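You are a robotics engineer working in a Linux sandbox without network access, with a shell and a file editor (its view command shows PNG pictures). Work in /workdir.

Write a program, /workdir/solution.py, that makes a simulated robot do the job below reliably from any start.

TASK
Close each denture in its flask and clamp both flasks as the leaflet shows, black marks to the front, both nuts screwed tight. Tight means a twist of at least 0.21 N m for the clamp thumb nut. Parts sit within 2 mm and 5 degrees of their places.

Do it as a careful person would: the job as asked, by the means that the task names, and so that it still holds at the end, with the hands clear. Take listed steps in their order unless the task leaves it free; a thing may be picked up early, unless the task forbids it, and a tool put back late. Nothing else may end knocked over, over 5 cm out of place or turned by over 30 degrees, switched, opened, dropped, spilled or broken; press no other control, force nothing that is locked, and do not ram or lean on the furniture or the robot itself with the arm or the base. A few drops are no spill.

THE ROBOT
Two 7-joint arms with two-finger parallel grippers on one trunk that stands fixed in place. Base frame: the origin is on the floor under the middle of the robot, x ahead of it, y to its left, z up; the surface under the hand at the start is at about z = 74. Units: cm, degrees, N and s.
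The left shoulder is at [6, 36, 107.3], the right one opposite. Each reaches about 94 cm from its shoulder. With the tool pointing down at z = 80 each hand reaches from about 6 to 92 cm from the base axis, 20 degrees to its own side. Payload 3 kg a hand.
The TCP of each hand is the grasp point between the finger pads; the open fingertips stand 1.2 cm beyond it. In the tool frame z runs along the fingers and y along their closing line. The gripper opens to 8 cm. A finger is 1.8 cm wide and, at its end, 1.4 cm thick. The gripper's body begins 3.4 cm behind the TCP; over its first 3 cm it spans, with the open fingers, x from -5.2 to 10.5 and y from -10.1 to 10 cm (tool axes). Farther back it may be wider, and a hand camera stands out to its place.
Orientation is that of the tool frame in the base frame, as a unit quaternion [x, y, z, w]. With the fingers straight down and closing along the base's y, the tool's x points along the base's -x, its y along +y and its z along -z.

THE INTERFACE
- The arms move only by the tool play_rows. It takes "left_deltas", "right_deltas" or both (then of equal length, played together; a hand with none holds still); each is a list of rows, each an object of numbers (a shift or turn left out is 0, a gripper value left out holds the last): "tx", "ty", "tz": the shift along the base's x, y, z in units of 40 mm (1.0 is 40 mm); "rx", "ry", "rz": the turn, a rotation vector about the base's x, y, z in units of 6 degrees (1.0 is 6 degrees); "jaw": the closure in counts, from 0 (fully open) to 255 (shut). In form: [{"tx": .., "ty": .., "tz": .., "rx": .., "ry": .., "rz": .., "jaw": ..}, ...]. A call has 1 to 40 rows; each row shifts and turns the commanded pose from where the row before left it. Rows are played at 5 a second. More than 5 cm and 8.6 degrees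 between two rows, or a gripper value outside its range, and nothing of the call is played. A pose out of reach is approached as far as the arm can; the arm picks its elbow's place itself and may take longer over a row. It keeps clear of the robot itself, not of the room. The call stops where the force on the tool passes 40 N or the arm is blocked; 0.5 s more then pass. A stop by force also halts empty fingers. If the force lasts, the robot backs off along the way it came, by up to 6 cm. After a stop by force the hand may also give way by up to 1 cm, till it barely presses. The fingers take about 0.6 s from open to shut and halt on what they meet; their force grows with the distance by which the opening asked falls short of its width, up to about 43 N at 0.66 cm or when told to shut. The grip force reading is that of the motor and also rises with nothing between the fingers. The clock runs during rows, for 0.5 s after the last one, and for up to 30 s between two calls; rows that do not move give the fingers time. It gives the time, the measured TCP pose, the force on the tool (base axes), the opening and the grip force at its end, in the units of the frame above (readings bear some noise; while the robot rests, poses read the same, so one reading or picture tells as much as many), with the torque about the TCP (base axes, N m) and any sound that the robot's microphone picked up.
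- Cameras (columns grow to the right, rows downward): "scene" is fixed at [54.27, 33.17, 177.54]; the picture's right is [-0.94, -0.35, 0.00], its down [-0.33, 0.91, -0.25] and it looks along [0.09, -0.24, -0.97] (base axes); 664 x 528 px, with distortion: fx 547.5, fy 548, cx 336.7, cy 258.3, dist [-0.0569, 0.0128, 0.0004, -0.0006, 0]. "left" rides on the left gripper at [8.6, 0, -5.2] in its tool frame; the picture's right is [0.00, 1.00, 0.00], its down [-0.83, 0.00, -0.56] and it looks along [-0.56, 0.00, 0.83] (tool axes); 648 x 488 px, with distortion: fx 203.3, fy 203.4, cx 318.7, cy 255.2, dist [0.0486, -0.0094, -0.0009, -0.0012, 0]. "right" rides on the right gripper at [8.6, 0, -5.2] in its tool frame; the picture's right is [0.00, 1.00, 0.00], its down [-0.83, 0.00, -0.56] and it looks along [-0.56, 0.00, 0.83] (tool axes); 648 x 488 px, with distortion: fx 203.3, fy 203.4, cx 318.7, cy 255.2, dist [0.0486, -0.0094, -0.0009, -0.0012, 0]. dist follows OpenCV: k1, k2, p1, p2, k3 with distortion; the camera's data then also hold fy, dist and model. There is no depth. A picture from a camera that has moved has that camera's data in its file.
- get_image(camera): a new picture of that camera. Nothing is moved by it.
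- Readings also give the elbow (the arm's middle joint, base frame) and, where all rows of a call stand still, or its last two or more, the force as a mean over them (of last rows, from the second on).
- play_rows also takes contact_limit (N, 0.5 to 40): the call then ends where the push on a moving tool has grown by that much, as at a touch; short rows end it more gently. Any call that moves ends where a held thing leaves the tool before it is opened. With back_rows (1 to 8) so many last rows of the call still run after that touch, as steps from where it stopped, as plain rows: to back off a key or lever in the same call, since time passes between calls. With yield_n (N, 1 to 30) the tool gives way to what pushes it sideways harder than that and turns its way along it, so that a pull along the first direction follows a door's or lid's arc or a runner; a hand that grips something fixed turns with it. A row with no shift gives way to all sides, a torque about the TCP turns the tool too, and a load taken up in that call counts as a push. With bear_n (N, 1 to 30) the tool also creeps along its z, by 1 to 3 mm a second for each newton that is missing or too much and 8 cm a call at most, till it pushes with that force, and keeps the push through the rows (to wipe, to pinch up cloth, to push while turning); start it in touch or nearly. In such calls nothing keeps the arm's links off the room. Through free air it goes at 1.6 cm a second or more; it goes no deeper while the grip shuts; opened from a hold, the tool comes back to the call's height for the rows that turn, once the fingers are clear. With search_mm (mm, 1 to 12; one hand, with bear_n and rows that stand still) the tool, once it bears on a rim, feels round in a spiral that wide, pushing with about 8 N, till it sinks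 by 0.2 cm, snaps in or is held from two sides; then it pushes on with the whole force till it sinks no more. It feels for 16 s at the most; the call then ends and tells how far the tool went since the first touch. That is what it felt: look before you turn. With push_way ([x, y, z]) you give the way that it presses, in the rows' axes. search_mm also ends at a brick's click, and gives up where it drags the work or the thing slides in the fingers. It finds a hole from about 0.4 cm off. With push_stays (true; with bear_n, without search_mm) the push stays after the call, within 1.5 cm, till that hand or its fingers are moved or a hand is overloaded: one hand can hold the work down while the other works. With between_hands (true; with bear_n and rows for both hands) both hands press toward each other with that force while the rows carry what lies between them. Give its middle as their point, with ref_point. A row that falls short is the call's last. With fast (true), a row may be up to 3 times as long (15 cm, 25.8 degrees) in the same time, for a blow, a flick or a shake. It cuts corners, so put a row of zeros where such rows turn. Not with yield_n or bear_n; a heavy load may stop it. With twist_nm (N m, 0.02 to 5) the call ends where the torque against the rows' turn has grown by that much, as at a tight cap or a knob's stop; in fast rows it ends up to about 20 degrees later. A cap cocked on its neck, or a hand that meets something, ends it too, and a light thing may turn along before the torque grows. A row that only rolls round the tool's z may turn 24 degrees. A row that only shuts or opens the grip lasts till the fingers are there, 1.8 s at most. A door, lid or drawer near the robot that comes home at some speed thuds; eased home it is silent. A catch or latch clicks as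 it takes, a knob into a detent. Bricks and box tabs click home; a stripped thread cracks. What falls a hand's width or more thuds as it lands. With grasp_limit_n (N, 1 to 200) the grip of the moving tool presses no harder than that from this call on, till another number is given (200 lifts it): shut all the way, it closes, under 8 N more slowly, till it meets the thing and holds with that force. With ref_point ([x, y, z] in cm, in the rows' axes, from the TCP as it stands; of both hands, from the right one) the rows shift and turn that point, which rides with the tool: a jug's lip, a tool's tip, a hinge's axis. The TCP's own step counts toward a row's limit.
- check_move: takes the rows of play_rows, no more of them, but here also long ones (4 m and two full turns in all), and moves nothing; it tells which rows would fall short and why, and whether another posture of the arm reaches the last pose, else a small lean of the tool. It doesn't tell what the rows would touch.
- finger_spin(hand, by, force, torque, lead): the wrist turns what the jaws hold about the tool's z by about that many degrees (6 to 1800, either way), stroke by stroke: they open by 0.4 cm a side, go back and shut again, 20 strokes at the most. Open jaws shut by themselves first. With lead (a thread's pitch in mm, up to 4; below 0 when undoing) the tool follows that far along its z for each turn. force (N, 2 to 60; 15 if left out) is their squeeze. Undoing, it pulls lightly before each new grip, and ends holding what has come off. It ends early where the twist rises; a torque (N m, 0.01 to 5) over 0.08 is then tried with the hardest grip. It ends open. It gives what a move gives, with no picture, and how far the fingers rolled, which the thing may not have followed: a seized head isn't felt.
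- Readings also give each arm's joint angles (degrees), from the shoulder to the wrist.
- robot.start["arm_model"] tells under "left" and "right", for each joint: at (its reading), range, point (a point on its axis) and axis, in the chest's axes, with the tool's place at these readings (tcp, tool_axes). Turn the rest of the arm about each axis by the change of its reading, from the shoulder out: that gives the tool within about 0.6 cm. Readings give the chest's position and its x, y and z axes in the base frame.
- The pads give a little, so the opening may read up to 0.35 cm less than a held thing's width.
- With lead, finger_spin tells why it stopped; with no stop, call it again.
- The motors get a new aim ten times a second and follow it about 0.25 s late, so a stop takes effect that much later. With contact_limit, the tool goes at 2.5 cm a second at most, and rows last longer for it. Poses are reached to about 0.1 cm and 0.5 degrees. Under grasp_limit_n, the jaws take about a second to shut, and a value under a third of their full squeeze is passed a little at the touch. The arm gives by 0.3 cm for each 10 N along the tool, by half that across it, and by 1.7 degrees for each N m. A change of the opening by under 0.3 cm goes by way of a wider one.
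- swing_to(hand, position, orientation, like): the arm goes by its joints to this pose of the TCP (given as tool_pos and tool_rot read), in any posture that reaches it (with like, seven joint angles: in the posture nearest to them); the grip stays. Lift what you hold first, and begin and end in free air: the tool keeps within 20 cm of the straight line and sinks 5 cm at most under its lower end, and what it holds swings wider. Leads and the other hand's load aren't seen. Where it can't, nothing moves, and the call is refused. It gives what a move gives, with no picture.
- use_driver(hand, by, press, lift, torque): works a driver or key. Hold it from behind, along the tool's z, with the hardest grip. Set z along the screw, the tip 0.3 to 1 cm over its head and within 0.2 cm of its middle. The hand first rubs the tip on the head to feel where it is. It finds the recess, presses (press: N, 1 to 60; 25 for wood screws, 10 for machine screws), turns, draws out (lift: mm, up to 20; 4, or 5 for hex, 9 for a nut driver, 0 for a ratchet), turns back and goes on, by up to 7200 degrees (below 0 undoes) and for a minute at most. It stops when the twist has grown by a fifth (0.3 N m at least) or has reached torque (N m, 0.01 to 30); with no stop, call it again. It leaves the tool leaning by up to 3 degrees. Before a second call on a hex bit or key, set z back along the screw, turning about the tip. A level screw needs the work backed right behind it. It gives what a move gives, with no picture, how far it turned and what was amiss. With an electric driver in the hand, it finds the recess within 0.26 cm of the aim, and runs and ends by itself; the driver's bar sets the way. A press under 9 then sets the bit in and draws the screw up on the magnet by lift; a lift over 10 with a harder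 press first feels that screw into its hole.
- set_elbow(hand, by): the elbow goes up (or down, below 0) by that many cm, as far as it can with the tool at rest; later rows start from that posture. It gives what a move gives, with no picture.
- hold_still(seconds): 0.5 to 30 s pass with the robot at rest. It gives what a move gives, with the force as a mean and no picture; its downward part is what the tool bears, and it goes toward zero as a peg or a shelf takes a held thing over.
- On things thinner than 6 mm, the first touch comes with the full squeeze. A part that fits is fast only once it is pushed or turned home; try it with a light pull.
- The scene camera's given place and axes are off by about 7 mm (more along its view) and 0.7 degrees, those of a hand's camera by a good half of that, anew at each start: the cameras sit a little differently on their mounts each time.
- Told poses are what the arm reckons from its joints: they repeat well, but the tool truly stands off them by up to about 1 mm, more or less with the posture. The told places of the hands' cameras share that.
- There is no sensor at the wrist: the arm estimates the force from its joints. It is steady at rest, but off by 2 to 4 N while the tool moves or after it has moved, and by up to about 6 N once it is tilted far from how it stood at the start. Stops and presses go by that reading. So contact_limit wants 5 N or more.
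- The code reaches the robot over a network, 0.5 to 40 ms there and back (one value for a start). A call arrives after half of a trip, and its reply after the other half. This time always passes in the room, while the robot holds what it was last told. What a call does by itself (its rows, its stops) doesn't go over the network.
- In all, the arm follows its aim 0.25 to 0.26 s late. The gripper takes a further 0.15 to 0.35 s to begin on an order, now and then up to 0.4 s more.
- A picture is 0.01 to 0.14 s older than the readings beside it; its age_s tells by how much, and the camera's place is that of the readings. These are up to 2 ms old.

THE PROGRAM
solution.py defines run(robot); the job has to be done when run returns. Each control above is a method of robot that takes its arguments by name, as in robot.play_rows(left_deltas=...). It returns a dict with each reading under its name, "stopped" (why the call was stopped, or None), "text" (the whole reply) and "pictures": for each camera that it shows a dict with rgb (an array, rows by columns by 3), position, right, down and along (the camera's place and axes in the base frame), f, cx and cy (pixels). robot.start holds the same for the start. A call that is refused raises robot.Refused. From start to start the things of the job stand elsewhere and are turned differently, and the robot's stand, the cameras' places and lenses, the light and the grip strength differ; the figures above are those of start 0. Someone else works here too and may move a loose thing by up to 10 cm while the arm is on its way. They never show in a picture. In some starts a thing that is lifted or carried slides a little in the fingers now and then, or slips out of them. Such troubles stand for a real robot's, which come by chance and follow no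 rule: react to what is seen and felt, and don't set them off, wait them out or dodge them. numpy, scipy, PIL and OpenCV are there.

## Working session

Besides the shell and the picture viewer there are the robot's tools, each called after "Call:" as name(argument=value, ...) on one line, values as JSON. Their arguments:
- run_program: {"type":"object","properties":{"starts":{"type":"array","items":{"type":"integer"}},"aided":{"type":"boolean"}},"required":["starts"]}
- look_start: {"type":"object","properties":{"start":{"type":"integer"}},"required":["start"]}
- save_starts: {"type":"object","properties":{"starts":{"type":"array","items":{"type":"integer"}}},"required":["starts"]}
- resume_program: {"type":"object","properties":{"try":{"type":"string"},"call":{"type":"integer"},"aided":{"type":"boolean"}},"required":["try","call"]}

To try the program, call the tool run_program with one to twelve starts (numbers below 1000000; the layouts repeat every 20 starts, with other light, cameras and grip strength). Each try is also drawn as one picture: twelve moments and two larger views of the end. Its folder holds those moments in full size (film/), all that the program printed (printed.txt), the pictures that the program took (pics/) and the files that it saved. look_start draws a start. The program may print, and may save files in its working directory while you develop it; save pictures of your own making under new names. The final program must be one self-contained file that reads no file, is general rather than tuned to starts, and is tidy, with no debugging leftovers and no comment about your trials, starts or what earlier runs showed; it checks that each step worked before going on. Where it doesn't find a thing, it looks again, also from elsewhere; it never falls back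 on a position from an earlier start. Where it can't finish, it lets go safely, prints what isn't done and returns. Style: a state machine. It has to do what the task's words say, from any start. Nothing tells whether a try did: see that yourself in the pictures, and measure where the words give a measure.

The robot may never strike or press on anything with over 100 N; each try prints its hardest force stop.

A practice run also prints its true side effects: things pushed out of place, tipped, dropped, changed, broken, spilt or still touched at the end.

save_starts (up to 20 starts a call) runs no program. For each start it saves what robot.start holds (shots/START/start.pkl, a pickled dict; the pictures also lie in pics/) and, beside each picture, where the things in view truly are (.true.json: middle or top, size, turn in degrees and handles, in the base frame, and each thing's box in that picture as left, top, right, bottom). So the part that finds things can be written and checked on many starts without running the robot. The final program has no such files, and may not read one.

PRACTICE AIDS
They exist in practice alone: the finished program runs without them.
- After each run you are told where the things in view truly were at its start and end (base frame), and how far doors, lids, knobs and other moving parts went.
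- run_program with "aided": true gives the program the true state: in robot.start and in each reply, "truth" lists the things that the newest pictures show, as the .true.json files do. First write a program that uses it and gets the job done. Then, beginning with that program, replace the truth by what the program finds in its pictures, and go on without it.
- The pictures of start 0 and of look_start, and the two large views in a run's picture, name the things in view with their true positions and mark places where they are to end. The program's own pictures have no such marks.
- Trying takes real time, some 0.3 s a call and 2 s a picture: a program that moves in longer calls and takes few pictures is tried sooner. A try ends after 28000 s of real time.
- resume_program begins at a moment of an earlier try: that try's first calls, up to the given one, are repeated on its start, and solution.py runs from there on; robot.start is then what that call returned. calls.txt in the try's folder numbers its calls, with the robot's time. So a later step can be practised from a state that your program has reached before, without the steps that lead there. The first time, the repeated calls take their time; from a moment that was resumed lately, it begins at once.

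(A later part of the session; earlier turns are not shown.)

```bash
cd /workdir && cat src/d_plan.py
```

```text
# ---------------------------------------------------------------------------------------- planning

DOWN = pose(turn=(0, 180, 0))
UPPER_ARM, FOREARM, WRIST_REACH = 32.7, 39.3, 71.75
WRIST_BACK, WRIST_ASIDE = 20.0, 8.8
HAND_BOXES = [((-2.4, -10.3, -6.0), (2.4, 10.3, -3.4)), ((-3.0, -10.3, -16.0), (3.0, 10.3, -6.0)),  # body
              ((-5.3, -1.8, -8.5), (-3.0, 1.8, -4.3)),                                              # plug
              ((6.8, -1.3, -7.1), (10.6, 1.3, -3.4)), ((3.0, -0.4, -10.0), (8.6, 0.4, -7.4))]       # camera, stalk
CLUTTER_Z = 77.6    # the tray and the shirts beyond the board's ends
CLEAR_Z = 96.0      # the fingertips pass over the posts
STALK_ROLL = 7.0    # takes the camera's stalk past a post
GRASP_SHIFT = 0.4   # toward the camera: lets a post pass midway between it and the hand


def attitude(yaw=0.0, pitch=0.0, roll=0.0):
    """A tool pose at the origin; pitch lowers the camera, roll lifts a finger."""
    return pose(turn=Rotation.from_euler("ZXY", [yaw, roll, -pitch], degrees=True).as_matrix()) @ DOWN


# Tool poses about the fingertip edge that pulls along +x, with opening and lean: both fingers shut, or the far one.
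HOOKS = [(attitude(0, -lean) @ pose((0.9, 0, -1.2)), 0.0, lean) for lean in (0, 15, 25, 32, 38, 44, 50)]
HOOKS += [(attitude(90 * side, 0, lean * side) @ pose((0, -4 * side, -1.2)), 8.0, lean)
          for lean in (0, 4, 8, 12) for side in (1, -1)]


def tip_drop(pitch):
    """How far the lowest edge of a fingertip lies under the TCP."""
    return 1.2 * np.cos(np.radians(pitch)) + 0.9 * abs(np.sin(np.radians(pitch)))


def squared(hold, shape):
    """A part's pose in the tool frame, once the fingers have centred and squared it."""
    middle = carry(hold, UP * shape.height / 2) * [1, 0, 1]
    y, z = np.array([0, np.sign(hold[1, 1]) if shape.symmetry else 1, 0]), unit(hold[:3, 2] * [1, 0, 1])
    return pose(middle - z * shape.height / 2, np.c_[np.cross(y, z), y, z])


def tipped(base, side):
    """Poses of the base as its end on one side is raised, till its weight hangs nearly under that post."""
    end = np.sign(side * base[1, 0])
    edge = pose((-end * BASE.half[0], 0, 0))
    return [base @ edge @ pose(turn=(0, -end * angle, 0)) @ inverse(edge) for angle in np.linspace(0, 12, 9)]


def hand_boxes(opening):
    inner = opening / 2
    finger = np.array([((-0.9, inner, -1.0), (0.9, inner + 1.4, 1.2)), ((-1.1, inner + 0.2, -3.4), (1.1, inner + 2.7, -1.0))])
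    return np.concatenate([finger, finger * [1, -1, 1], HAND_BOXES])


def box_distances(points, boxes):
    """Distance of each point from the nearest of some boxes."""
    outside = np.abs(points[:, None] - boxes.mean(axis=1)) - np.abs(boxes[:, 1] - boxes[:, 0]) / 2
    return np.sqrt(np.sum(np.maximum(outside, 0) ** 2, axis=2).min(axis=1))


class Obstacles:
    """Things as they stand now, as a cloud of balls."""

    def __init__(self, things):
        self.things = list(things)
        self.points = np.vstack([carry(thing.pose, thing.shape.balls[:, :3]) for thing in self.things])
        self.radii = np.concatenate([thing.shape.balls[:, 3] for thing in self.things])
        self.owners = np.repeat(np.arange(len(self.things)), [len(thing.shape.balls) for thing in self.things])

    def nearer(self, distances, margin):
        return {self.things[i] for i in np.unique(self.owners[distances - self.radii < margin])}

    def near_part(self, shape, where, margin):
        return self.nearer(box_distances(within(where, self.points), np.array(shape.boxes)), margin)


class ArmModel:
    """Reach and bulk of one arm."""

    def __init__(self, hand, start):
        self.side = SIDE[hand]
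        self.shoulder = np.add(start["chest position"], start["arm_model"][hand]["point"][0])

    def wrist(self, tools):
        """The wrist joint's place, and the way from it to the tool's axis."""
        axis, span = tools[..., :3, 2], tools[..., :3, 3] - self.shoulder
        aside = unit(span - np.sum(span * axis, axis=-1, keepdims=True) * axis)
        return tools[..., :3, 3] - WRIST_BACK * axis - WRIST_ASIDE * aside, aside

    def twist(self, tools):
        """The last joint's angle from the middle of its range."""
        x, y, _ = np.einsum("...i,...ij->j...", self.wrist(tools)[1], tools[..., :3, :3])
        return wrapped(heading((-x, -y)) + 45 * self.side)

    def stretch(self, tools):
        return np.linalg.norm(self.wrist(tools)[0] - self.shoulder, axis=-1)

    def reaches(self, tools, spare=0.0):
        return (self.stretch(tools) < WRIST_REACH - spare) & (np.abs(self.twist(tools)) < 156 - 10 * spare)

    def strain(self, tools):
        """A cost for coming near the ends of reach and twist."""
        stretch, twist = self.stretch(tools), np.abs(self.twist(tools))
        return np.maximum(stretch - 69, 0) + 6 * np.maximum(stretch - 71.2, 0) + np.maximum(twist - 135, 0) / 5 + twist / 200

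    def route(self, start, goal, step=3.5, turn=7.0):
        """Poses from one to another, turning the way round that the last joint allows."""
        ends = []
        for tool in (start, goal):
            lean = unit(np.cross(-UP, tool[:3, 2])) * (180 - tilt(tool))
            yaw = heading(-(pose(turn=-lean) @ tool)[:3, 0])
            middle = heading(tool[:3, 3] - self.shoulder) - 45 * self.side + self.twist(tool)
            ends.append(np.r_[tool[:3, 3], lean, wrapped(yaw, middle)])
        change = ends[1] - ends[0]
        count = int(max(np.linalg.norm(change[:3]) / step, np.linalg.norm(change[3:]) / turn)) + 1
        return [pose(state[:3], state[3:6]) @ attitude(state[6]) for state in np.linspace(*ends, count + 1)]

    def limbs(self, tool):
        """Wrist and forearm as rods (end, end, radius), with the elbow up."""
        wrist, aside = self.wrist(tool)
        length = min(np.linalg.norm(wrist - self.shoulder), WRIST_REACH)
        way = unit(wrist - self.shoulder)
        ahead = (length ** 2 + UPPER_ARM ** 2 - FOREARM ** 2) / (2 * length)
        elbow = self.shoulder + ahead * way + np.sqrt(max(UPPER_ARM ** 2 - ahead ** 2, 0)) * unit(UP - way[2] * way)
        back, inner = unit(elbow - wrist), self.side * np.cross(tool[:3, 2], aside)
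        return [(carry(tool, (0, 0, -14.5)), carry(tool, (0, 0, -23)), 4.5), (carry(tool, (0, 0, -20)), wrist, 5.0),
                (wrist, wrist + 8.5 * inner, 5.5), (wrist + 8.5 * inner, wrist + 20 * back + 4 * inner, 5.0),
                (wrist + 18 * back, elbow, 6.0)]

    def hits(self, tool, opening, obstacles, margin):
        """The things that hand or arm would come too near."""
        points = obstacles.points
        distances = box_distances(within(tool, points), hand_boxes(opening))
        for a, b, radius in self.limbs(tool):
            share = np.clip((points - a) @ (b - a) / np.sum((b - a) ** 2), 0, 1)
            distances = np.minimum(distances, np.linalg.norm(points - a - share[:, None] * (b - a), axis=1) - radius)
        return obstacles.nearer(distances, margin)


@dataclass
class Plan:
    """A way to get hold of a part: a grasp, or a pull that ends at a second tool pose."""
    cost: float
    part: Thing
    arm: ArmModel
    tool: np.ndarray
    opening: float
    end: np.ndarray = None
    blockers: set = frozenset()
    direct: bool = False      # the same grasp can take the part to its seat

    def among(self, plans):
        return any(plan.arm is self.arm and np.abs(plan.tool - self.tool).max() < 0.12 for plan in plans)


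def grips_on(shape):
    """Tool poses in a part's frame, each with its cost and opening."""
    width = 2 * shape.half[1]
    if shape.symmetry:
        turns, rolls = (0, 180), (0, 4, -4) + ((9, -9) if shape.height > 1.5 else ())
        shifts = (GRASP_SHIFT,) + tuple(s * side for s in (1.6, 2.8, 4.4, 5.8) if s < shape.half[0] - 1.5 for side in (1, -1))
        asides = (0, (7.2 - width) / 2, (width - 7.2) / 2)
    else:
        turns, rolls, shifts, asides = range(0, 360, 10), (0,), (0, -0.45, -0.9), (0,)
    if shape is DENTURE:
        shifts = (0.1,)
    for turn, pitch, roll in itertools.product(turns, (0, 12, -12, -22, -30, -38, -45), rolls):
        rise = shape.half[1] * np.tan(np.radians(abs(roll)))
        height = min(shape.tip_z, max(shape.height - 0.9 - 2 * rise, 0.1)) + tip_drop(pitch) + rise * (1 + 2.2 / shape.half[1])
        for shift, aside in itertools.product(shifts, asides):
            if not shape.symmetry and shift < -0.5 and pitch > -35:
                continue
            sunk = 0 if shape.symmetry else min(-shift / 2, shape.tip_z - 0.15)
            grip = level(0, 0, height - sunk, turn) @ pose((-shift, aside, 0)) @ attitude(0, pitch, roll)
            cost = abs(pitch) / 5 + 2 * abs(roll) / shape.height + 6 * abs(shift - shifts[0]) / shape.half[0] + 6 * bool(aside)
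            yield cost, grip, 8.0 if aside else min(width + 1.6, 8.0)
            if not aside:
                yield cost + 2, grip, width + 0.7
            if not aside and not roll and not pitch:
                for bite in (0.55, 0.12):
                    yield cost + 6 / bite, shifted(grip, (shape.height - bite + 1.2 - height) * UP), width + 1.2


class Planner:
    """Finds grasps, pulls, parking places, placing poses and ways that the arms can take without collision."""

    def __init__(self, scene, arms):
        self.scene, self.arms = scene, arms
        self.grips = {shape: [np.array(column) for column in zip(*grips_on(shape))]
                      for shape in {part.shape for part in scene.parts}}
        self.refused = []

    def obstacles(self, part, at_its_turn=False):
        """All things but a part, now or once the parts before it are in the clamp."""
        earlier = self.scene.parts[:self.scene.parts.index(part)] if at_its_turn else []
        coming = [thing for thing in earlier if not thing.placed]
        seated = [Thing(thing.name, thing.shape, pose=self.scene.seats(thing)[0]) for thing in coming if thing.shape.symmetry]
        return Obstacles([thing for thing in self.scene.known(part) if thing not in coming] + seated + self.scene.pegs())

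    def clears_ground(self, tool, opening):
        boxes = hand_boxes(opening)
        own = (boxes[:, :1] + corners((0, 0, 0), (1, 1, 1)) * np.diff(boxes, axis=1)).reshape(-1, 3)
        points = carry(tool, own)
        beyond = np.abs(within(self.scene.board.pose, points)[:, 0]) > BOARD.half[0] + 3
        ground = np.where(beyond, CLUTTER_Z, self.scene.ground(points, 0.3))
        return np.all(points[:, 2] > ground + np.where(own[:, 2] > -2, 0.03, 0.4))

    def way(self, arm, goal):
        """Poses over the hand and over a goal, at the lowest level at which hand and load can cross."""
        lowest = max(arm.tool[2, 3], goal[2, 3])
        if self.scene.board.pose is None:
            return [raised(tool, max(lowest, CLEAR_Z)) for tool in (arm.tool, goal)]
        loads = [Thing(other.held.name, other.held.shape, pose=other.tool @ other.hold)
                 for other in self.arms if other.held and other is not arm]
        standing = [thing for thing in self.scene.known() if all(thing is not other.held for other in self.arms)]
        obstacles = Obstacles(standing + loads + self.scene.pegs())
        for z in np.arange(lowest, max(lowest, CLEAR_Z) + 5, 2):
            ends = [raised(tool, z) for tool in (arm.tool, goal)]
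            if not any(arm.hits(tool, 8.0, obstacles, 1.0)
                       or arm.held and obstacles.near_part(arm.held.shape, tool @ arm.hold, 1.0)
                       for tool in arm.route(*ends, step=1.5, turn=5)):
                break
        return ends

    def entry(self, part, seat, tool):
        """For a tool pose at a seat, the poses on the way in: in front of the clamp, then over the seat."""
        height = within(self.scene.base.pose, seat[:3, 3])[2]
        over = shifted(tool, UP * (POST_TOP + 0.7 - height if part.shape in (BAR, SPRING, NUT) else 1.9))
        return shifted(over, -(2 * part.shape.half[1] + 1.5) * self.scene.base.pose[:3, 1]), over

    def placing(self, arm, part, hold, obstacles, spare=0.0):
        """The best way to bring a part, held in some way, to a seat: (cost, seat, pose at which it is let go)."""
        shape = part.shape
        if shape is NUT and tilt(DOWN @ hold) > 5:
            return None
        rolls = (0, 4, STALK_ROLL) if shape.mark_z or shape is DENTURE else (0,)
        turns = (0,) if shape.symmetry else range(0, 360, 30)
        leans = [pose((0, 0, shape.half[1] * np.sin(np.radians(roll))), (roll, 0, turn)) for roll in rolls for turn in turns]
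        seats, goals = map(np.array, zip(*[(seat, seat @ lean) for seat in self.scene.seats(part) for lean in leans]))
        tools = goals @ inverse(hold)
        costs = np.resize(rolls, len(tools)) + arm.strain(tools) + arm.stretch(tools) / 20
        stack = {thing for thing in obstacles.things
                 if thing.shape.mark_z and np.linalg.norm((thing.pose - self.scene.base.pose)[:2, 3]) < 1}
        for i in sorted(np.flatnonzero(arm.reaches(tools, spare)), key=costs.__getitem__):
            front, over = self.entry(part, seats[i], tools[i])
            if not any(arm.hits(tool, 2 * shape.half[1] + 1.2, obstacles, 0.05 + spare / 2) - stack
                       for tool in (tools[i], *np.linspace(over, front, 6))):
                return costs[i], seats[i], goals[i]
        return None

    def grasp(self, part, where, obstacles, movable=(), direct=None, spare=0.0):
        """The best grasp on a part at a pose; direct asks for (True) or prefers (False) one that can also place it."""
        oddities, grips, openings = self.grips[part.shape]
        tools, options = where @ grips, []
        for arm in self.arms:
            costs = oddities + arm.strain(tools) + 20 * (direct is False) * (oddities > 2)
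            usable = arm.reaches(tools, spare) & ((oddities <= 2) | (not direct))
            options += [(Plan(costs[i], part, arm, tools[i], openings[i]), oddities[i]) for i in np.flatnonzero(usable)]
        best, later = None, None if direct is None else self.obstacles(part, at_its_turn=True)
        for plan, oddity in sorted(options, key=lambda option: option[0].cost):
            if best and plan.cost >= best.cost:
                break
            if plan.among(self.refused) or not self.clears_ground(plan.tool, plan.opening):
                continue
            plan.blockers = plan.arm.hits(plan.tool, plan.opening, obstacles, 0.3 + spare)
            if not plan.blockers <= set(movable):
                continue
            plan.cost += 100 * len(plan.blockers)
            if direct is not None and oddity <= 2:
                placing = self.placing(plan.arm, part, inverse(plan.tool) @ where, later, 0.2)
                plan.cost += placing[0] if placing else 20
                plan.direct = bool(placing)
            if (plan.direct or not direct) and (best is None or plan.cost < best.cost):
                best = plan
        return best

    def pull(self, part, obstacles, movable):
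        """The best way to hook a fingertip behind a part and draw it to where it can be grasped."""
        options = []
        for (catch, gap, way), length in itertools.product(self.catches(part), (3, 5, 8)):
            trail = self.trail(part, catch, direction(way), length)
            swept = set().union(*(obstacles.near_part(part.shape, where, 0.1) for where in trail[::-2]))
            if not swept <= set(movable):
                continue
            hook = part.pose @ level(*catch, way - heading(part.pose[:3, 0]))
            draw = (length + 0.3) * direction(way) + (carry(trail[-1], catch)[2] - hook[2, 3]) * UP
            for arm, (turned, opening, lean) in itertools.product(self.arms, HOOKS):
                tool = hook @ pose((-gap - 0.5 * np.tan(np.radians(lean)), 0, 0)) @ turned
                if arm.reaches(tool) and arm.reaches(shifted(tool, draw)):
                    cost = 40 + length + lean / 5 + arm.strain(tool)
                    options.append((Plan(cost, part, arm, tool, opening, shifted(tool, draw), swept), trail[-1]))
        best, outcomes = None, {}
        for plan, where in sorted(options, key=lambda option: option[0].cost + 100 * len(option[0].blockers)):
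            if best and plan.cost + 100 * len(plan.blockers) >= best.cost:
                break
            tools = (plan.tool, plan.end, (plan.tool + plan.end) / 2)
            if plan.among(self.refused) or not all(self.clears_ground(tool, plan.opening) for tool in tools):
                continue
            plan.blockers = plan.blockers.union(*(plan.arm.hits(tool, plan.opening, obstacles, 0.3) for tool in tools))
            if not plan.blockers <= set(movable):
                continue
            if id(where) not in outcomes:
                outcomes[id(where)] = self.grasp(part, where, obstacles, movable, spare=0.5)
            outcome = outcomes[id(where)]
            if outcome:
                plan.cost += outcome.cost + 100 * len(plan.blockers - outcome.blockers)
                if best is None or plan.cost < best.cost:
                    best = plan; plan.after = where  # DEV
        return best

    @staticmethod
    def catches(part):
        """Points of a part to pull at, its pins and its far wall, each with the finger's gap and a heading."""
        shape = part.shape
        for x, way in itertools.product((-PIN_X, PIN_X), range(105, 256, 15)) if shape.mark_z else ():
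            yield np.array([x, 0, shape.height + 0.12]), PIN_R + 0.3, way
        for end, side in itertools.product((-1, 1), (-1, 1)) if shape.symmetry == 180 else ():
            if side * part.pose[0, 1] > 0.3:
                yield np.array([end * (shape.half[0] - 2), side * shape.half[1], 0.3]), 0.4, heading(-side * part.pose[:3, 1])

    def trail(self, part, catch, way, length):
        """The poses through which a part swings when a point near its end is drawn along a way."""
        point, yaw, poses = carry(part.pose, catch), heading(part.pose[:3, 0]), []
        for _ in range(length):
            pivot = point - 1.65 * catch[0] * direction(yaw)
            point = point + way
            yaw = heading(np.sign(catch[0]) * (point - pivot))
            poses.append(self.scene.rests(part.shape, level(*point, yaw) @ pose(-catch))[-1][0])
        return poses

    def parking(self, arm, waiting):
        """A tool pose that sets a held part down on the board, away from waiting parts, ready to go to its seat."""
        part, shape, hold, near = arm.held, arm.held.shape, arm.hold, arm.tool
        now, later = self.obstacles(part), self.obstacles(part, at_its_turn=True)
        options = []
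        for spot in carry(self.scene.board.pose, grid(4 - BOARD.half, BOARD.half - 3.9, BOARD.height, 2.0).reshape(-1, 3)):
            room = np.linalg.norm((now.points - spot)[:, :2], axis=1).min() - shape.half[1]
            crowding = sum(max(16 - np.linalg.norm(other.middle - spot), 0) for other in waiting)
            own_side = arm.side * (spot[1] - self.scene.base.pose[1, 3]) > 0
            for yaw in range(0, 360, 30) if room > 1.2 and (own_side or not all(each.held for each in self.arms)) else ():
                where = level(*spot, yaw)
                tool = where @ inverse(hold)
                if arm.reaches(tool, 0.5):
                    cost = np.linalg.norm(tool[:2, 3] - near[:2, 3]) / 5 + abs(arm.twist(tool) - arm.twist(near)) / 60
                    options.append((cost + arm.strain(tool) - min(room, 5) + 2 * crowding, where, tool))
        free = (option for option in sorted(options, key=lambda option: option[0])
                if not now.near_part(shape, option[1], 1.2) and not arm.hits(option[2], 2 * shape.half[1] + 1.2, now, 0.6)
                and self.clears_ground(option[2], 8.0))
        tried, fallbacks = set(), []
        for _, where, tool in free:
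            key = (where if shape.symmetry else where[:, 3]).tobytes()
            if key not in tried:
                tried.add(key)
                if self.grasp(part, where, later, direct=True, spare=0.5):
                    return tool
                if len(fallbacks) < 30 and (plan := self.grasp(part, where, later, self.scene.loose(), spare=0.3)):
                    fallbacks.append((plan.cost, tool))
        return min(fallbacks, key=lambda fallback: fallback[0], default=(0, None))[1]

    def stranded(self):
        """The parts that can't be grasped where they lie once the clamp is being filled."""
        return [part for part in self.scene.parts if not part.placed
                and not self.grasp(part, part.pose, self.obstacles(part, at_its_turn=True), movable=self.scene.parts)]

    def first_move(self, part, movable, direct=None):
        """The plan to begin with to get at a part: its own, or that for a part in its way."""
        movable, obstacles = movable - {part}, self.obstacles(part)
        while True:
            plan = self.grasp(part, part.pose, obstacles, movable, direct) or self.pull(part, obstacles, movable)
            blocker = plan and next((other for other in self.scene.parts if other in plan.blockers), None)
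            if not blocker:
                return plan
            plan = self.first_move(blocker, movable)
            if plan:
                return plan
            movable = movable - {blocker}
```

```bash
cd /workdir && cat src/f_job.py src/z_debug.py; cat dev.py build lg
```

```text
# ----------------------------------------------------------------------------------- state machine

# Where a hand looks from in a survey: x, y out to its own side from the base, yaw and pitch.
STATIONS = ((62, 8, 0, 0), (62, 28, 0, 0), (79, 24, 0, 0), (64, 4, 0, -25), (64, 20, -90, 0), (72, 2, -90, 0), (75, 7, -180, 0))
MOST_SETBACKS = 15
MOST_MOVES = 10     # of any one part


class Job:
    """The state machine: each state is a method that does one step, checks it and returns the next state."""

    def __init__(self, robot):
        self.robot = robot
        self.arms = [Arm(robot, hand) for hand in SIDE]
        self.scene = Scene()
        self.planner = Planner(self.scene, self.arms)
        self.plan = None
        self.waiting = []       # parts that a parked one must leave room for
        self.seat = None        # of the part being placed, in the base's frame
        self.tight = []         # nuts that were found tight since any last turned
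        self.tries = Counter()

    def run(self):
        state = self.survey
        while state:
            try:
                state = state()
            except (Setback, self.robot.Refused) as setback:
                print(f"Setback: {setback}")
                state = None if state == self.finish else self.recover if self.may("setback", MOST_SETBACKS) else self.finish
        if self.scene.loose():
            print("Not done: not in the clamp are", ", ".join(part.name for part in self.scene.loose()))
        print("Both flasks are closed and clamped." if len(self.tight) >= 3 else "Not done: the nuts aren't both tight.")

    # Helpers of the states

    def may(self, step, most):
        self.tries[step] += 1
        return self.tries[step] <= most

    def other(self, arm):
        return self.arms[arm is self.arms[0]]

    def base_holder(self):
        return next((arm for arm in self.arms if arm.held is self.scene.base), None)

    def withdraw(self, arm):
        """Take a hand out of the other's way: to its rest, or with a part in it, over its own end of the board."""
        goal = arm.rest
        if arm.held:
            goal = pose(self.scene.board.pose[:3, 3] + (-3, 30 * arm.side, 10), arm.tool[:3, :3])
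        if arm.held is not self.scene.base and not close_to(arm.tool, goal, 1, 5):
            arm.move(*self.planner.way(arm, goal), goal)

    def travel(self, arm, goal):
        self.withdraw(self.other(arm))
        arm.move(*self.planner.way(arm, goal))
        if not close_to(arm.tool, goal, 0.2, 1):
            arm.move(goal)

    def look_from(self, arm, tool):
        self.travel(arm, tool)
        return arm.look()

    def measure_hold(self, arm, view):
        """Fit the held part, which may have slid in the fingers."""
        part, others = arm.held, self.scene.known(arm.held)
        part.pose = arm.tool @ arm.hold
        fit({part: HELD}, [view], others, (16, 12, 8, 6, 4, 3, 2, 2))
        if not arm.holds():
            raise Setback(f"the {part.name} isn't in the fingers as it should be")
        arm.hold = inverse(arm.tool) @ part.pose

    def measure_base(self, view, height):
        if self.scene.measure_base([view], height) < SURE:
            raise Setback("the clamp base isn't where it was")

    # States

    def survey(self):
        """Look over the board with both hands and find all that is loose; look from elsewhere if something is missing."""
        scene, views = self.scene, []
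        aside = 3 * direction(120 * self.tries["search"]) + 2 * UP if self.tries["search"] else 0
        for arm, (x, y, yaw, pitch) in itertools.product(self.arms, STATIONS):
            middle = 0 if scene.base.pose is None else scene.base.pose[1, 3]
            views.append(self.look_from(arm, pose(np.add((x, middle + arm.side * y, CLEAR_Z), aside)) @ attitude(arm.side * yaw, pitch)))
            if scene.base.pose is None:
                for _, scene.base.pose in Overhead(views, WORK_LOW, WORK_HIGH).candidates(BASE, "blue", BOARD_Z, 1):
                    pass
        if scene.board.pose is None and (scene.base.pose is None or not scene.find_clamp(views)):
            scene.base.pose, missing = None, [scene.base]
        else:
            scene.measure_base(views, BASE.height)
            missing = scene.find_parts(views)
        if not missing:
            self.tries["search"] = 0
            return self.choose
        print("Not found:", ", ".join(thing.name for thing in missing))
        return self.survey if self.may("search", 3) else self.finish

    def choose(self):
        """Plan for the leaflet's next part; while the base can still be lifted, first fetch those that it would shut in."""
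        base, loose, holder = self.scene.base, self.scene.loose(), self.base_holder()
        if not loose:
            return self.tighten
        empty = loose == self.scene.parts
        stranded = self.planner.stranded() if empty else []
        self.waiting = stranded or loose[:1]
        plan = self.plan = self.planner.first_move(self.waiting[0], {*loose, *[base] * empty}, None if stranded else False)
        if not plan:
            raise Setback(f"there is no way to get at the {self.waiting[0].name}")
        if holder and (holder is plan.arm or base not in plan.blockers):
            return self.return_base
        self.withdraw(self.other(plan.arm))
        if not plan.arm.can_move(raised(plan.arm.tool, CLEAR_Z), raised(plan.tool, CLEAR_Z), plan.tool):
            self.planner.refused.append(plan)
            return self.choose if self.may("plan", 200) else self.finish
        return self.lift_base if base in plan.blockers and not holder else self.approach

    def lift_base(self):
        """Take the empty base by a post and hold it out of the other arm's way."""
        arm, base = self.other(self.plan.arm), self.scene.base
        post = max(carry(base.pose, [(x, 0, POST_TOP - 1.4) for x in (-POST_X, POST_X)]), key=lambda point: arm.side * point[1])
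        grasp = pose(post) @ attitude(wrapped(2 * heading(base.pose[:3, 1])) / 2)
        self.travel(arm, shifted(grasp, 4 * UP))
        arm.open(3)
        arm.trim(shifted(grasp, 3 * UP))
        if arm.lower(grasp[2, 3], 0.3):
            raise Setback("the fingers met something over the post")
        arm.grip(base)
        arm.move(*(where @ inverse(arm.hold) for where in tipped(base.pose, arm.side)))
        arm.rise(4)
        arm.move(shifted(arm.tool, (-5, 27 * arm.side, 0)))
        if not arm.holds():
            raise Setback("the clamp base isn't in the fingers")
        return self.choose

    def return_base(self):
        """Set the base down where it stood."""
        arm = self.base_holder()
        tools = [where @ inverse(arm.hold) for where in tipped(self.scene.base.pose, arm.side)[::-1]]
        self.travel(arm, shifted(tools[0], 4 * UP))
        arm.move(shifted(tools[0], UP), *tools)
        arm.open(3)
        arm.rise(4)
        self.measure_base(arm.look(), BASE.height)
        return self.park if self.other(arm).held else self.choose

    def approach(self):
        """Look at the part from close by; plan anew if it isn't where it was."""
        plan, part, arm = self.plan, self.plan.part, self.plan.arm
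        if not self.may(part, MOST_MOVES):
            return self.finish
        if plan.direct and part.shape.mark_z and part.front < 2 and self.may((part, "front"), 2):
            return self.find_front
        self.travel(arm, shifted(plan.tool, 4.5 * UP))
        arm.open(plan.opening)
        before, view = part.pose, arm.look()
        if not self.scene.refine(part, [view], (10, 6, 4, 3, 2, 2)):
            raise Setback(f"the {part.name} isn't where it was")
        if not part.shape.symmetry:
            part.pose = part.pose @ level(0, 0, 0, -offset(before, part.pose)[5])
        if not close_to(before, part.pose, 0.5, 5):
            return self.choose
        plan.tool = part.pose @ inverse(before) @ plan.tool
        return self.grasp if plan.end is None else self.pull

    def find_front(self):
        """Look at a long side of a flask part, to see whether it bears the black mark."""
        part, obstacles = self.plan.part, self.planner.obstacles(self.plan.part)
        turns = np.roll((90, -90, 50, -50, 130, -130), 1 - self.tries[part, "front"])
        for height, turn, arm in itertools.product((6, 10, 14), turns, (self.plan.arm, self.other(self.plan.arm))):
            tool = pose(part.middle + height * UP) @ attitude(heading(part.pose[:3, 0]) + turn)
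            if arm.reaches(tool, 0.2) and not arm.hits(tool, 8.0, obstacles, 1.0):
                self.scene.orient(part, [self.look_from(arm, tool)])
                break
        return self.choose

    def reach_down(self):
        plan, arm = self.plan, self.plan.arm
        self.planner.refused.append(plan)
        arm.trim(shifted(plan.tool, 2.4 * UP))
        arm.lower(plan.tool[2, 3], 0.3)
        if not close_to(arm.tool, plan.tool, 0.3, 2):
            raise Setback(f"the fingers didn't get down to the {plan.part.name}")
        self.planner.refused.pop()

    def pull(self):
        """Hook a fingertip behind the part and draw it nearer."""
        plan, part, arm = self.plan, self.plan.part, self.plan.arm
        self.reach_down()
        arm.feel(plan.end[:3, 3] - plan.tool[:3, 3], 0.3)
        arm.rise(6)
        if not self.scene.find(part, Overhead([arm.look()], part.middle[:2] - 16, part.middle[:2] + 16)):
            raise Setback(f"the {part.name} isn't to be seen after the pull")
        return self.choose

    def grasp(self):
        """Grip the part, lift it a little and see how it sits in the fingers."""
        part, arm = self.plan.part, self.plan.arm
        self.reach_down()
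        arm.grip(part)
        arm.hold = squared(arm.hold, part.shape)
        arm.rise(2)
        self.measure_hold(arm, arm.look())
        return self.place if self.plan.direct else self.park

    def park(self):
        """Set the held part down where it is in nobody's way and can be grasped for its seat."""
        part, arm = self.plan.part, self.plan.arm
        tool = self.planner.parking(arm, [other for other in self.waiting if other is not part])
        if tool is None:
            return self.return_base if self.base_holder() else self.finish
        self.travel(arm, shifted(tool, 1.5 * UP))
        arm.lower(tool[2, 3] - 1)
        arm.open(arm.opening + 1.2)
        part.pose = tool @ arm.hold
        arm.rise(4)
        if not self.scene.refine(part, [arm.look()], (10, 6, 4, 3, 2, 2)):
            raise Setback(f"the {part.name} doesn't lie where it was set down")
        return self.choose

    def place(self):
        """Line the part up with the clamp by a picture of both, and lower it till it touches."""
        part, arm, base = self.plan.part, self.plan.arm, self.scene.base
        placing = self.planner.placing(arm, part, arm.hold, self.planner.obstacles(part))
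        if not placing:
            return self.park
        _, seat, goal = placing
        view = self.look_from(arm, self.planner.entry(part, seat, goal @ inverse(arm.hold))[0])
        self.seat, goal = inverse(base.pose) @ seat, inverse(base.pose) @ goal
        self.measure_hold(arm, view)
        self.measure_base(view, part.pose[2, 3] - BOARD_Z)
        tool = base.pose @ goal @ inverse(arm.hold)
        front, over = self.planner.entry(part, seat, tool)
        if not close_to(front, arm.tool, 0.4, 3) and self.may((part, "line up"), 5):
            return self.place
        arm.move(front)
        if arm.feel(over[:3, 3] - front[:3, 3], 0.5):
            raise Setback("the hand met something on its way into the clamp")
        arm.trim(over)
        arm.lower(tool[2, 3] - 0.6)
        if arm.tool[2, 3] < tool[2, 3] + 0.25:
            return self.start_nut if part.shape is NUT else self.release
        arm.rise(over[2, 3] - arm.tool[2, 3])
        arm.move(front)
        self.tries[part, "seat"] += 1
        if self.tries[part, "seat"] % 3:
            return self.place
        part.front = 0.0
        return self.park

    def release(self):
        """Let go of the seated part and draw the hand out of the clamp."""
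        part, arm = self.plan.part, self.plan.arm
        arm.open(2 * part.shape.half[1] + 1.2)
        return self.check

    def start_nut(self):
        """Give the nut its first turn on the post."""
        self.plan.arm.spin(360)
        self.seat = shifted(self.seat, -0.6 * UP)
        return self.check

    def check(self):
        """See that the part sits in its place."""
        part, arm, base = self.plan.part, self.plan.arm, self.scene.base
        part.pose, part.placed = base.pose @ self.seat, True
        arm.rise(part.shape.height + 1.2)
        if part.shape.symmetry:
            arm.move(shifted(arm.tool, -6 * base.pose[:3, 1]))
        view = arm.look()
        self.measure_base(view, self.seat[2, 3])
        fit({part: LOOSE}, [view], self.scene.known(part), (8, 6, 4, 3, 2, 2))
        error = offset(base.pose @ self.seat, part.pose)
        if support(part, [view], self.scene.known(part))["all"] < 0.4 or np.any(np.abs(error) > (0.5, 0.5, 0.5, 9, 9, 9 if part.shape.symmetry else 180)):
            part.placed = False
            raise Setback(f"the {part.name} doesn't sit in its place")
        return self.choose

    def tighten(self):
        """Screw the nuts down in turn, so that the bar stays level, till neither turns any more."""
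        nut = self.scene.parts[-1 - self.tries["spin"] % 2]
        if not self.may("spin", 24):
            return self.finish
        middle = carry(self.scene.base.pose, (np.sign(within(self.scene.base.pose, nut.middle)[0]) * POST_X, 0, nut.pose[2, 3] - BOARD_Z + 1.5))
        arm = min(self.arms, key=lambda arm: arm.stretch(pose(middle) @ DOWN))
        tool = pose(middle) @ attitude(heading(middle - arm.shoulder) - 45 * arm.side + 60)
        self.travel(arm, shifted(tool, 3 * UP))
        arm.open(4.6)
        arm.trim(shifted(tool, 2 * UP))
        arm.lower(tool[2, 3], 0.3)
        if arm.spin(600):
            self.tight.append(nut)
        else:
            self.tight = []
        nut.pose = shifted(nut.pose, (arm.tool[2, 3] - tool[2, 3]) * UP)
        arm.rise(3)
        return self.finish if len(self.tight) >= 3 else self.tighten

    def recover(self):
        """Set down whatever is still held, free the hands and look at everything anew."""
        for arm in self.arms:
            if not arm.holds():
                arm.open(min(arm.opening + 1.2 * bool(arm.held), 8))
            elif arm.held is not self.scene.base:
                return self.park
        if self.base_holder():
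            self.return_base()
        return self.survey

    def finish(self):
        """Let go of everything and take the hands away."""
        for arm in sorted(self.arms, key=lambda arm: arm.held is self.scene.base):
            if arm.holds():
                arm.lower(TABLE_Z, 0.3)
            if arm.held:
                arm.open(arm.opening + 1.2)
            arm.move(raised(arm.tool, arm.rest[2, 3]), arm.rest)


def run(robot):
    Job(robot).run()


# ---- development only
import pickle as _pk, time as _tm, traceback as _tb
np.set_printoptions(precision=2, suppress=True, linewidth=200)
_LOG = []; _REC = []; _TRUTH = []; _SNAP = []; _J = []; _SEEN = {}
def _log(*a): _LOG.append(f"{len(_REC):4d} " + " ".join(str(x) for x in a))
def _tname(p): return {'yellow spring': 'yellow clamp spring', 'black nut': 'clamp thumb nut', 'clamp base': 'flask clamp base'}.get(p.name, p.name)
def _err(p):
    ts = [t for t in _TRUTH if t['name'] == _tname(p)]
    if not ts or p.pose is None: return ''
    t = min(ts, key=lambda t: np.linalg.norm(t['centre'] - p.middle))
    a = wrapped(heading(p.pose[:3, 0]) - t['yaw']) * bool(p.shape.symmetry)
    h = POST_TOP if p.shape is BASE else p.shape.height + (.6 if p.shape.mark_z else 0)
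    return f"ERR {carry(p.pose, [0, 0, h / 2]) - t['centre']} yaw {a:.1f} tilt {tilt(p.pose):.1f}/{t.get('tilt')} true {t['centre']}"
class _Proxy:
    def __init__(s, r): s.r = r; s.start = r.start; s.Refused = r.Refused
    def __getattr__(s, n):
        def f(**k):
            try: o = getattr(s.r, n)(**k)
            except s.Refused as e: _REC.append((n, k, str(e))); _log('REFUSED', e); raise
            d = dict(o); d['pictures'] = {c: {a: b for a, b in p.items() if a != 'rgb'} for c, p in o.get('pictures', {}).items()}
            _REC.append((n, k, d))
            if n == 'get_image' and o.get('truth') is not None: 
                busy = [_tname(j.plan.part) for j in _J if j.plan and j.plan.part.pose is not None and (j.plan.arm.held or j.plan.part.placed)] + ['flask clamp base']
                for t in o['truth']:
                    old = _SEEN.setdefault(t['name'], [])
                    if all(np.linalg.norm(np.subtract(t['centre'], c)) > .7 for c in old):
                        if len(old) >= (2 if 'clamp' in t['name'] else 1) and t['name'] not in busy and 'shirt' not in t['name'] and _SNAP[-1][1] not in ('park', 'pull'): _log('MOVED', t['name'], old[-2:], '->', t['centre'])
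                        old.append(t['centre'])
                _TRUTH[:] = o['truth']
            if n == 'check_move' and 'short' in o['text']: _log('  check', len(next(iter(k.values()))), o['text'][:260])
            extra = [l for l in o['text'].split('\n') if not l.startswith(('time_s', 'left', 'right', 'chest')) and not l.startswith('stop' if n == 'play_rows' else 'stops')]
            if extra and n in ('play_rows', 'finger_spin'): _log('  ', n, str(extra)[:260])
            return o
        return f
def _wrap(cls, name, after=None, before=None):
    g = getattr(cls, name)
    def f(s, *a, **k):
        if before: before(s, *a)
        o = g(s, *a, **k)
        if after: after(s, o, *a)
        return o
    f.__name__ = name; setattr(cls, name, f)
def _desc(pl):
    if pl is None: return 'NONE'
    p = pl.part; g = inverse(p.pose) @ pl.tool
    e = Rotation.from_matrix((pl.tool @ inverse(DOWN))[:3, :3]).as_euler('ZXY', degrees=True).round()
    return f"{p.name} {p.middle.round(1)} c{pl.cost:.0f} {pl.arm.hand} {'' if pl.end is None else 'PULL' + str((pl.end - pl.tool)[:2, 3].round(1))} yrp{e} {g[:3, 3].round(1)} o{pl.opening:.1f} {[b.name for b in pl.blockers]} {'direct' * pl.direct} f{p.front:.1f}"
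def _state(j):
    sc = j.scene; ix = lambda p: None if p is None else -1 if p is sc.base else sc.parts.index(p)
    return dict(things=[(t.pose, t.placed, t.front) for t in (sc.board, sc.base, *sc.parts)], arms=[(a.camera.pose, a.camera.grey, ix(a.held), a.hold, a.reading and {k: v for k, v in a.reading.items() if k not in ('pictures',)}) for a in j.arms],
                plan=j.plan and (ix(j.plan.part), j.arms.index(j.plan.arm), j.plan.tool, j.plan.opening, j.plan.end, j.plan.direct), seat=j.seat)
for _n, _f in list(vars(Job).items()):
    if callable(_f) and _f.__code__.co_argcount == 1 and _f.__doc__ and _n != 'run':
        _wrap(Job, _n, before=lambda s, n=_n: (_log(n, f'cpu{_tm.process_time():.0f}') if n in ('survey', 'recover', 'finish', 'lift_base', 'return_base', 'park', 'pull', 'find_front') else 0, _SNAP.append((len(_REC), n, _state(s)))))
_wrap(Job, 'choose', lambda s, o: _log('CHOOSE', _desc(s.plan), '->', o.__name__))
_wrap(Job, 'survey', lambda s, o: [_log('   ', p.name, _err(p), f'{p.front:.1f}') for p in (s.scene.base, *s.scene.loose())])
_wrap(Job, 'approach', lambda s, o: _log('  seen', _err(s.plan.part)))
_wrap(Job, 'measure_hold', lambda s, o, arm, v: _log('  hold', arm.hold[:3, 3], f'pitch {tilt(DOWN @ arm.hold):.1f} w{arm.opening} s{support(arm.held, [v], s.scene.known(arm.held))["all"]:.2f}', _err(arm.held)))
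_wrap(Scene, 'measure_base', lambda s, o, *a: _log(f'  base s{o:.2f}', _err(s.base)))
_wrap(Arm, 'lower', lambda s, o, z, *a: _log(f'  lower touch={o} above={s.tool[2, 3] - z:.2f} F={s.reading[s.hand + "_contact_force"]}'))
_wrap(Arm, 'look', lambda s, o: (_SNAP.append((len(_REC), 'look ' + s.hand, _state(_J[0]))), setattr(s, '_view', o)))
def _check(s, o=None):
    p = s.plan.part; _log('  CHECK', p.name, offset(s.scene.base.pose @ s.seat, p.pose), f's{support(p, [s.plan.arm._view], s.scene.known(p))["all"]:.2f}', _err(p))
_wrap(Job, 'check', _check)
_init = Setback.__init__
Setback.__init__ = lambda s, m: (_log('SETBACK', m), _check(_J[0]) if 'sit in' in m else 0, _init(s, m))[2]
def run(robot):
    job = Job(_Proxy(robot)); _J[:] = [job]
    try: job.run()
    except Exception as e: print('CRASH', e); _log(_tb.format_exc())
    _log(f'end cpu{_tm.process_time():.0f}')
    open('log.txt', 'w').write('\n'.join(_LOG) + '\n'); _pk.dump((_REC, _SNAP), open('rec.pkl', 'wb'))
"""offline helpers"""
import glob, pickle, time, sys
for f in sorted(glob.glob('/workdir/src/[a-y]_*.py')): exec(compile(open(f).read(),f,'exec'))
np.set_printoptions(precision=2,suppress=True,linewidth=200)
def mkview(p,cams,h=None):
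    h=h or p['hand']; r=p['read']
    return View(p,cams[h],pose(r[h+'_tool_pos'],Rotation.from_quat(r[h+'_tool_rot']).as_matrix()),r[h+'_width'])
def draw(items,out='tmp/a.png',cols=4,S=280,scene=()):
    ims=[]
    for t,v in items:
        m=Match(t,v,scene,2.5)
        if not m.usable: continue
        uv=v.project(carry(t.pose,m.points)); c=(uv.min(0)+uv.max(0))/2; h=(uv.max(0)-uv.min(0)).max()/2+10; k=S/2/h
        A=np.array([[-k,0,S/2+k*c[0]],[0,-k,S/2+k*c[1]]]); im=cv2.warpAffine(v.picture['rgb'][:,:,::-1].copy(),A,(S,S),flags=cv2.INTER_CUBIC)
        for p,w,e in zip(uv,m.weights,m.misses): cv2.circle(im,tuple(np.round(A@[*p,1]).astype(int)),1,(0,255,0) if w>.5 and abs(e)<1 else (255,0,255),-1)
        ims.append(im)
    while len(ims)%cols: ims.append(ims[0]*0)
    cv2.imwrite(out,np.vstack([np.hstack(ims[i:i+cols]) for i in range(0,len(ims),cols)]))
def rd(d): return {str(k):round(float(v),2) for k,v in sorted(d.items())}

class Replay:
    """a finished try: rec, snapshots, and a Job restored at a snapshot"""
    def __init__(s,d):
        s.d=glob.glob('/workdir/runs/'+d)[0]; s.rec,s.snaps=pickle.load(open(s.d+'/rec.pkl','rb'))
        s.start=pickle.load(open('/workdir/shots/0/start.pkl','rb')); s.Refused=KeyError
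    def picture(s,n):
        name,k,o=s.rec[n-1]; c=k['camera']; p=dict(o['pictures'][c]); p['rgb']=cv2.imread(glob.glob(f'{s.d}/pics/*_{c}.png').__class__(sorted(glob.glob(f'{s.d}/pics/*_{c}.png')))[sum(r[0]=='get_image' and r[1]['camera']==c for r in s.rec[:n])])[:,:,::-1].copy(); p['truth']=o.get('truth'); return p
    def job(s,n,name=None):
        k,name,st=[x for x in s.snaps if x[0]==n and (name is None or x[1].startswith(name))][0]
        j=Job(s); sc=j.scene; th=lambda i:None if i is None else sc.base if i<0 else sc.parts[i]
        for t,v in zip((sc.board,sc.base,*sc.parts),st['things']): t.pose,t.placed,t.front=v
        for a,(cp,g,h,hold,r) in zip(j.arms,st['arms']): a.camera.pose,a.camera.grey,a.held,a.hold,a.reading=cp,g,th(h),hold,r
        if st['plan']: i,a,t,o,e,d=st['plan']; j.plan=Plan(0,th(i),j.arms[a],t,o,e,direct=d)
        j.seat=st['seat']
        if name.startswith('look'):
            j.arm=a=[a for a in j.arms if a.hand==name[5:]][0]; j.view=View(s.picture(n),a.camera,a.tool,a.opening)
        return j
    def looks(s):
        out=[]; state=None
        for n,name,st in s.snaps:
            if name.startswith('look'): out.append((n,state))
            else: state=name
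        return out
    def show(s,a,b):
        for i in range(a,min(b,len(s.rec))+1):
            n,k,o=s.rec[i-1]
            if n in('get_image','check_move') or isinstance(o,str): print(i,n); continue
            h=k.get('hand') or [x for x in k if 'deltas' in x][0][:-7]
            e=(Rotation.from_quat(o[h+'_tool_rot'])*Rotation.from_quat([0,1,0,0]).inv()).as_euler('ZXY',degrees=True).round(1)
            print(i,h[0],len(k.get(h+'_deltas',[])),o['time_s'],o[h+'_tool_pos'],e,o[h+'_contact_force'],o[h+'_moment'],o[h+'_width'],'STOP'*bool(o['stopped']))
#!/bin/bash
# build        -> with debug wrapper;  build final -> without;  extra python lines can be given in $EXTRA
cd /workdir
if [ "$1" = final ]; then cat src/[a-y]_*.py > solution.py; else cat src/[a-z]_*.py > solution.py; echo "$EXTRA" >> solution.py; fi
python3 -c "import ast;ast.parse(open('solution.py').read())" && wc -l solution.py
#!/bin/bash
# lg [glob] : terse log of a try
cd /workdir; d=$(ls -d runs/${1:-*} | tail -1)
grep -v "^ *[0-9]*     " $d/log.txt | grep -vE "touch=False above=-?0.[01]|seen ERR" | sed -E 's/ true \[.*//; s/  +/ /g; s/flask //' | cut -c1-${2:-170}
```

```bash
cd /workdir; ./lg '026_start2' 200 | tail -32; cat tmp/ed.py py
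```

```text
 190 lower touch=True above=1.08 F=[0.5, 0.1, 1.2]
 195 hold [0.24 0.06 1.52] pitch 1.2 w3.88 s0.92 ERR [-0.12 -0.41 0.18] yaw 0.1 tilt 7.0/7
 195 base s0.73 ERR [-0.2 -0.02 0.05] yaw 0.2 tilt 0.0/0
 199 lower touch=True above=1.15 F=[1.9, 0.6, 0.5]
 204 hold [0.26 0.07 1.47] pitch 1.2 w3.88 s0.89 ERR [-0.12 -0.46 0.17] yaw 0.0 tilt 6.8/7
 204 base s0.77 ERR [-0.23 -0. 0.05] yaw 0.2 tilt 0.0/0
 209 lower touch=True above=1.28 F=[-1.3, 0.5, 0.8]
 211 park cpu24
 214 lower touch=True above=1.24 F=[-0.9, -0.3, 0.8]
 219 CHOOSE pink denture [63.9 11.6 75.6] c10 right yrp[89. 0. 0.] [ 0.1 -0. 1.7] o5.5 [] direct f0.0 -> approach
 230 hold [0.1 0.04 1.56] pitch 0.1 w3.88 s0.76 ERR [-0.14 -0.27 0.07] yaw 0.4 tilt 0.2/0
 234 hold [0.16 0.06 1.49] pitch 0.7 w3.88 s0.87 ERR [-0.11 -0.26 0.14] yaw -0.0 tilt 7.2/7
 234 base s0.76 ERR [-0.19 0.01 0.05] yaw 0.2 tilt 0.0/0
 238 lower touch=True above=1.09 F=[-0.3, 0.8, 0.3]
 243 hold [0.23 0.08 1.45] pitch 1.2 w3.88 s0.97 ERR [-0.14 -0.4 0.15] yaw 0.4 tilt 7.2/7
 243 base s0.75 ERR [-0.18 -0.02 0.05] yaw 0.0 tilt 0.0/0
 247 lower touch=True above=1.12 F=[-1.3, 1.1, 0.6]
 252 hold [0.26 0.07 1.43] pitch 1.8 w3.88 s0.96 ERR [-0.19 -0.45 0.19] yaw -0.2 tilt 6.9/7
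 252 base s0.76 ERR [-0.19 -0.02 0.05] yaw 0.2 tilt 0.0/0
 262 lower touch=True above=1.27 F=[-0.5, 0.7, 0.7]
 264 park cpu25
 267 lower touch=True above=1.21 F=[-1.6, -1.1, -0.7]
 272 CHOOSE pink denture [63.9 11.4 75.6] c10 right yrp[89. 0. 0.] [0.1 0. 1.7] o5.5 [] direct f0.0 -> approach
 282 hold [0.17 0.03 1.55] pitch 0.4 w3.88 s0.83 ERR [-0.1 -0.3 0.05] yaw 1.1 tilt 0.6/1
 286 hold [0.25 0.05 1.5 ] pitch 1.0 w3.88 s0.90 ERR [-0.12 -0.34 0.16] yaw 1.1 tilt 7.2/7
 286 base s0.77 ERR [-0.19 -0. 0.05] yaw 0.2 tilt 0.0/0
 292 lower touch=True above=1.12 F=[-0.7, 0.3, 1.1]
 294 park cpu26
 297 lower touch=True above=1.14 F=[-1.6, 0.9, 0.0]
 302 CHOOSE pink denture [63.9 11.3 75.6] c10 right yrp[89. 0. 0.] [0.1 0. 1.7] o5.5 [] direct f0.0 -> approach
 302 finish cpu26
 304 end cpu26
def ed(f,*pairs):
    import glob
    f=glob.glob(f'/workdir/src/{f}_*.py')[0]; s=open(f).read()
    for a,b in zip(pairs[::2],pairs[1::2]):
        if isinstance(a,tuple):
            i=s.index(a[0]); j=s.index(a[1],i+1) if a[1] else len(s); s=s[:i]+b+s[j:]
        else:
            assert s.count(a)==1,(s.count(a),a); s=s.replace(a,b)
    open(f,'w').write(s)
#!/bin/bash
cd /workdir; PYTHONPATH=/workdir:$PYTHONPATH OMP_NUM_THREADS=1 OPENBLAS_NUM_THREADS=1 exec python3 "$@"
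```

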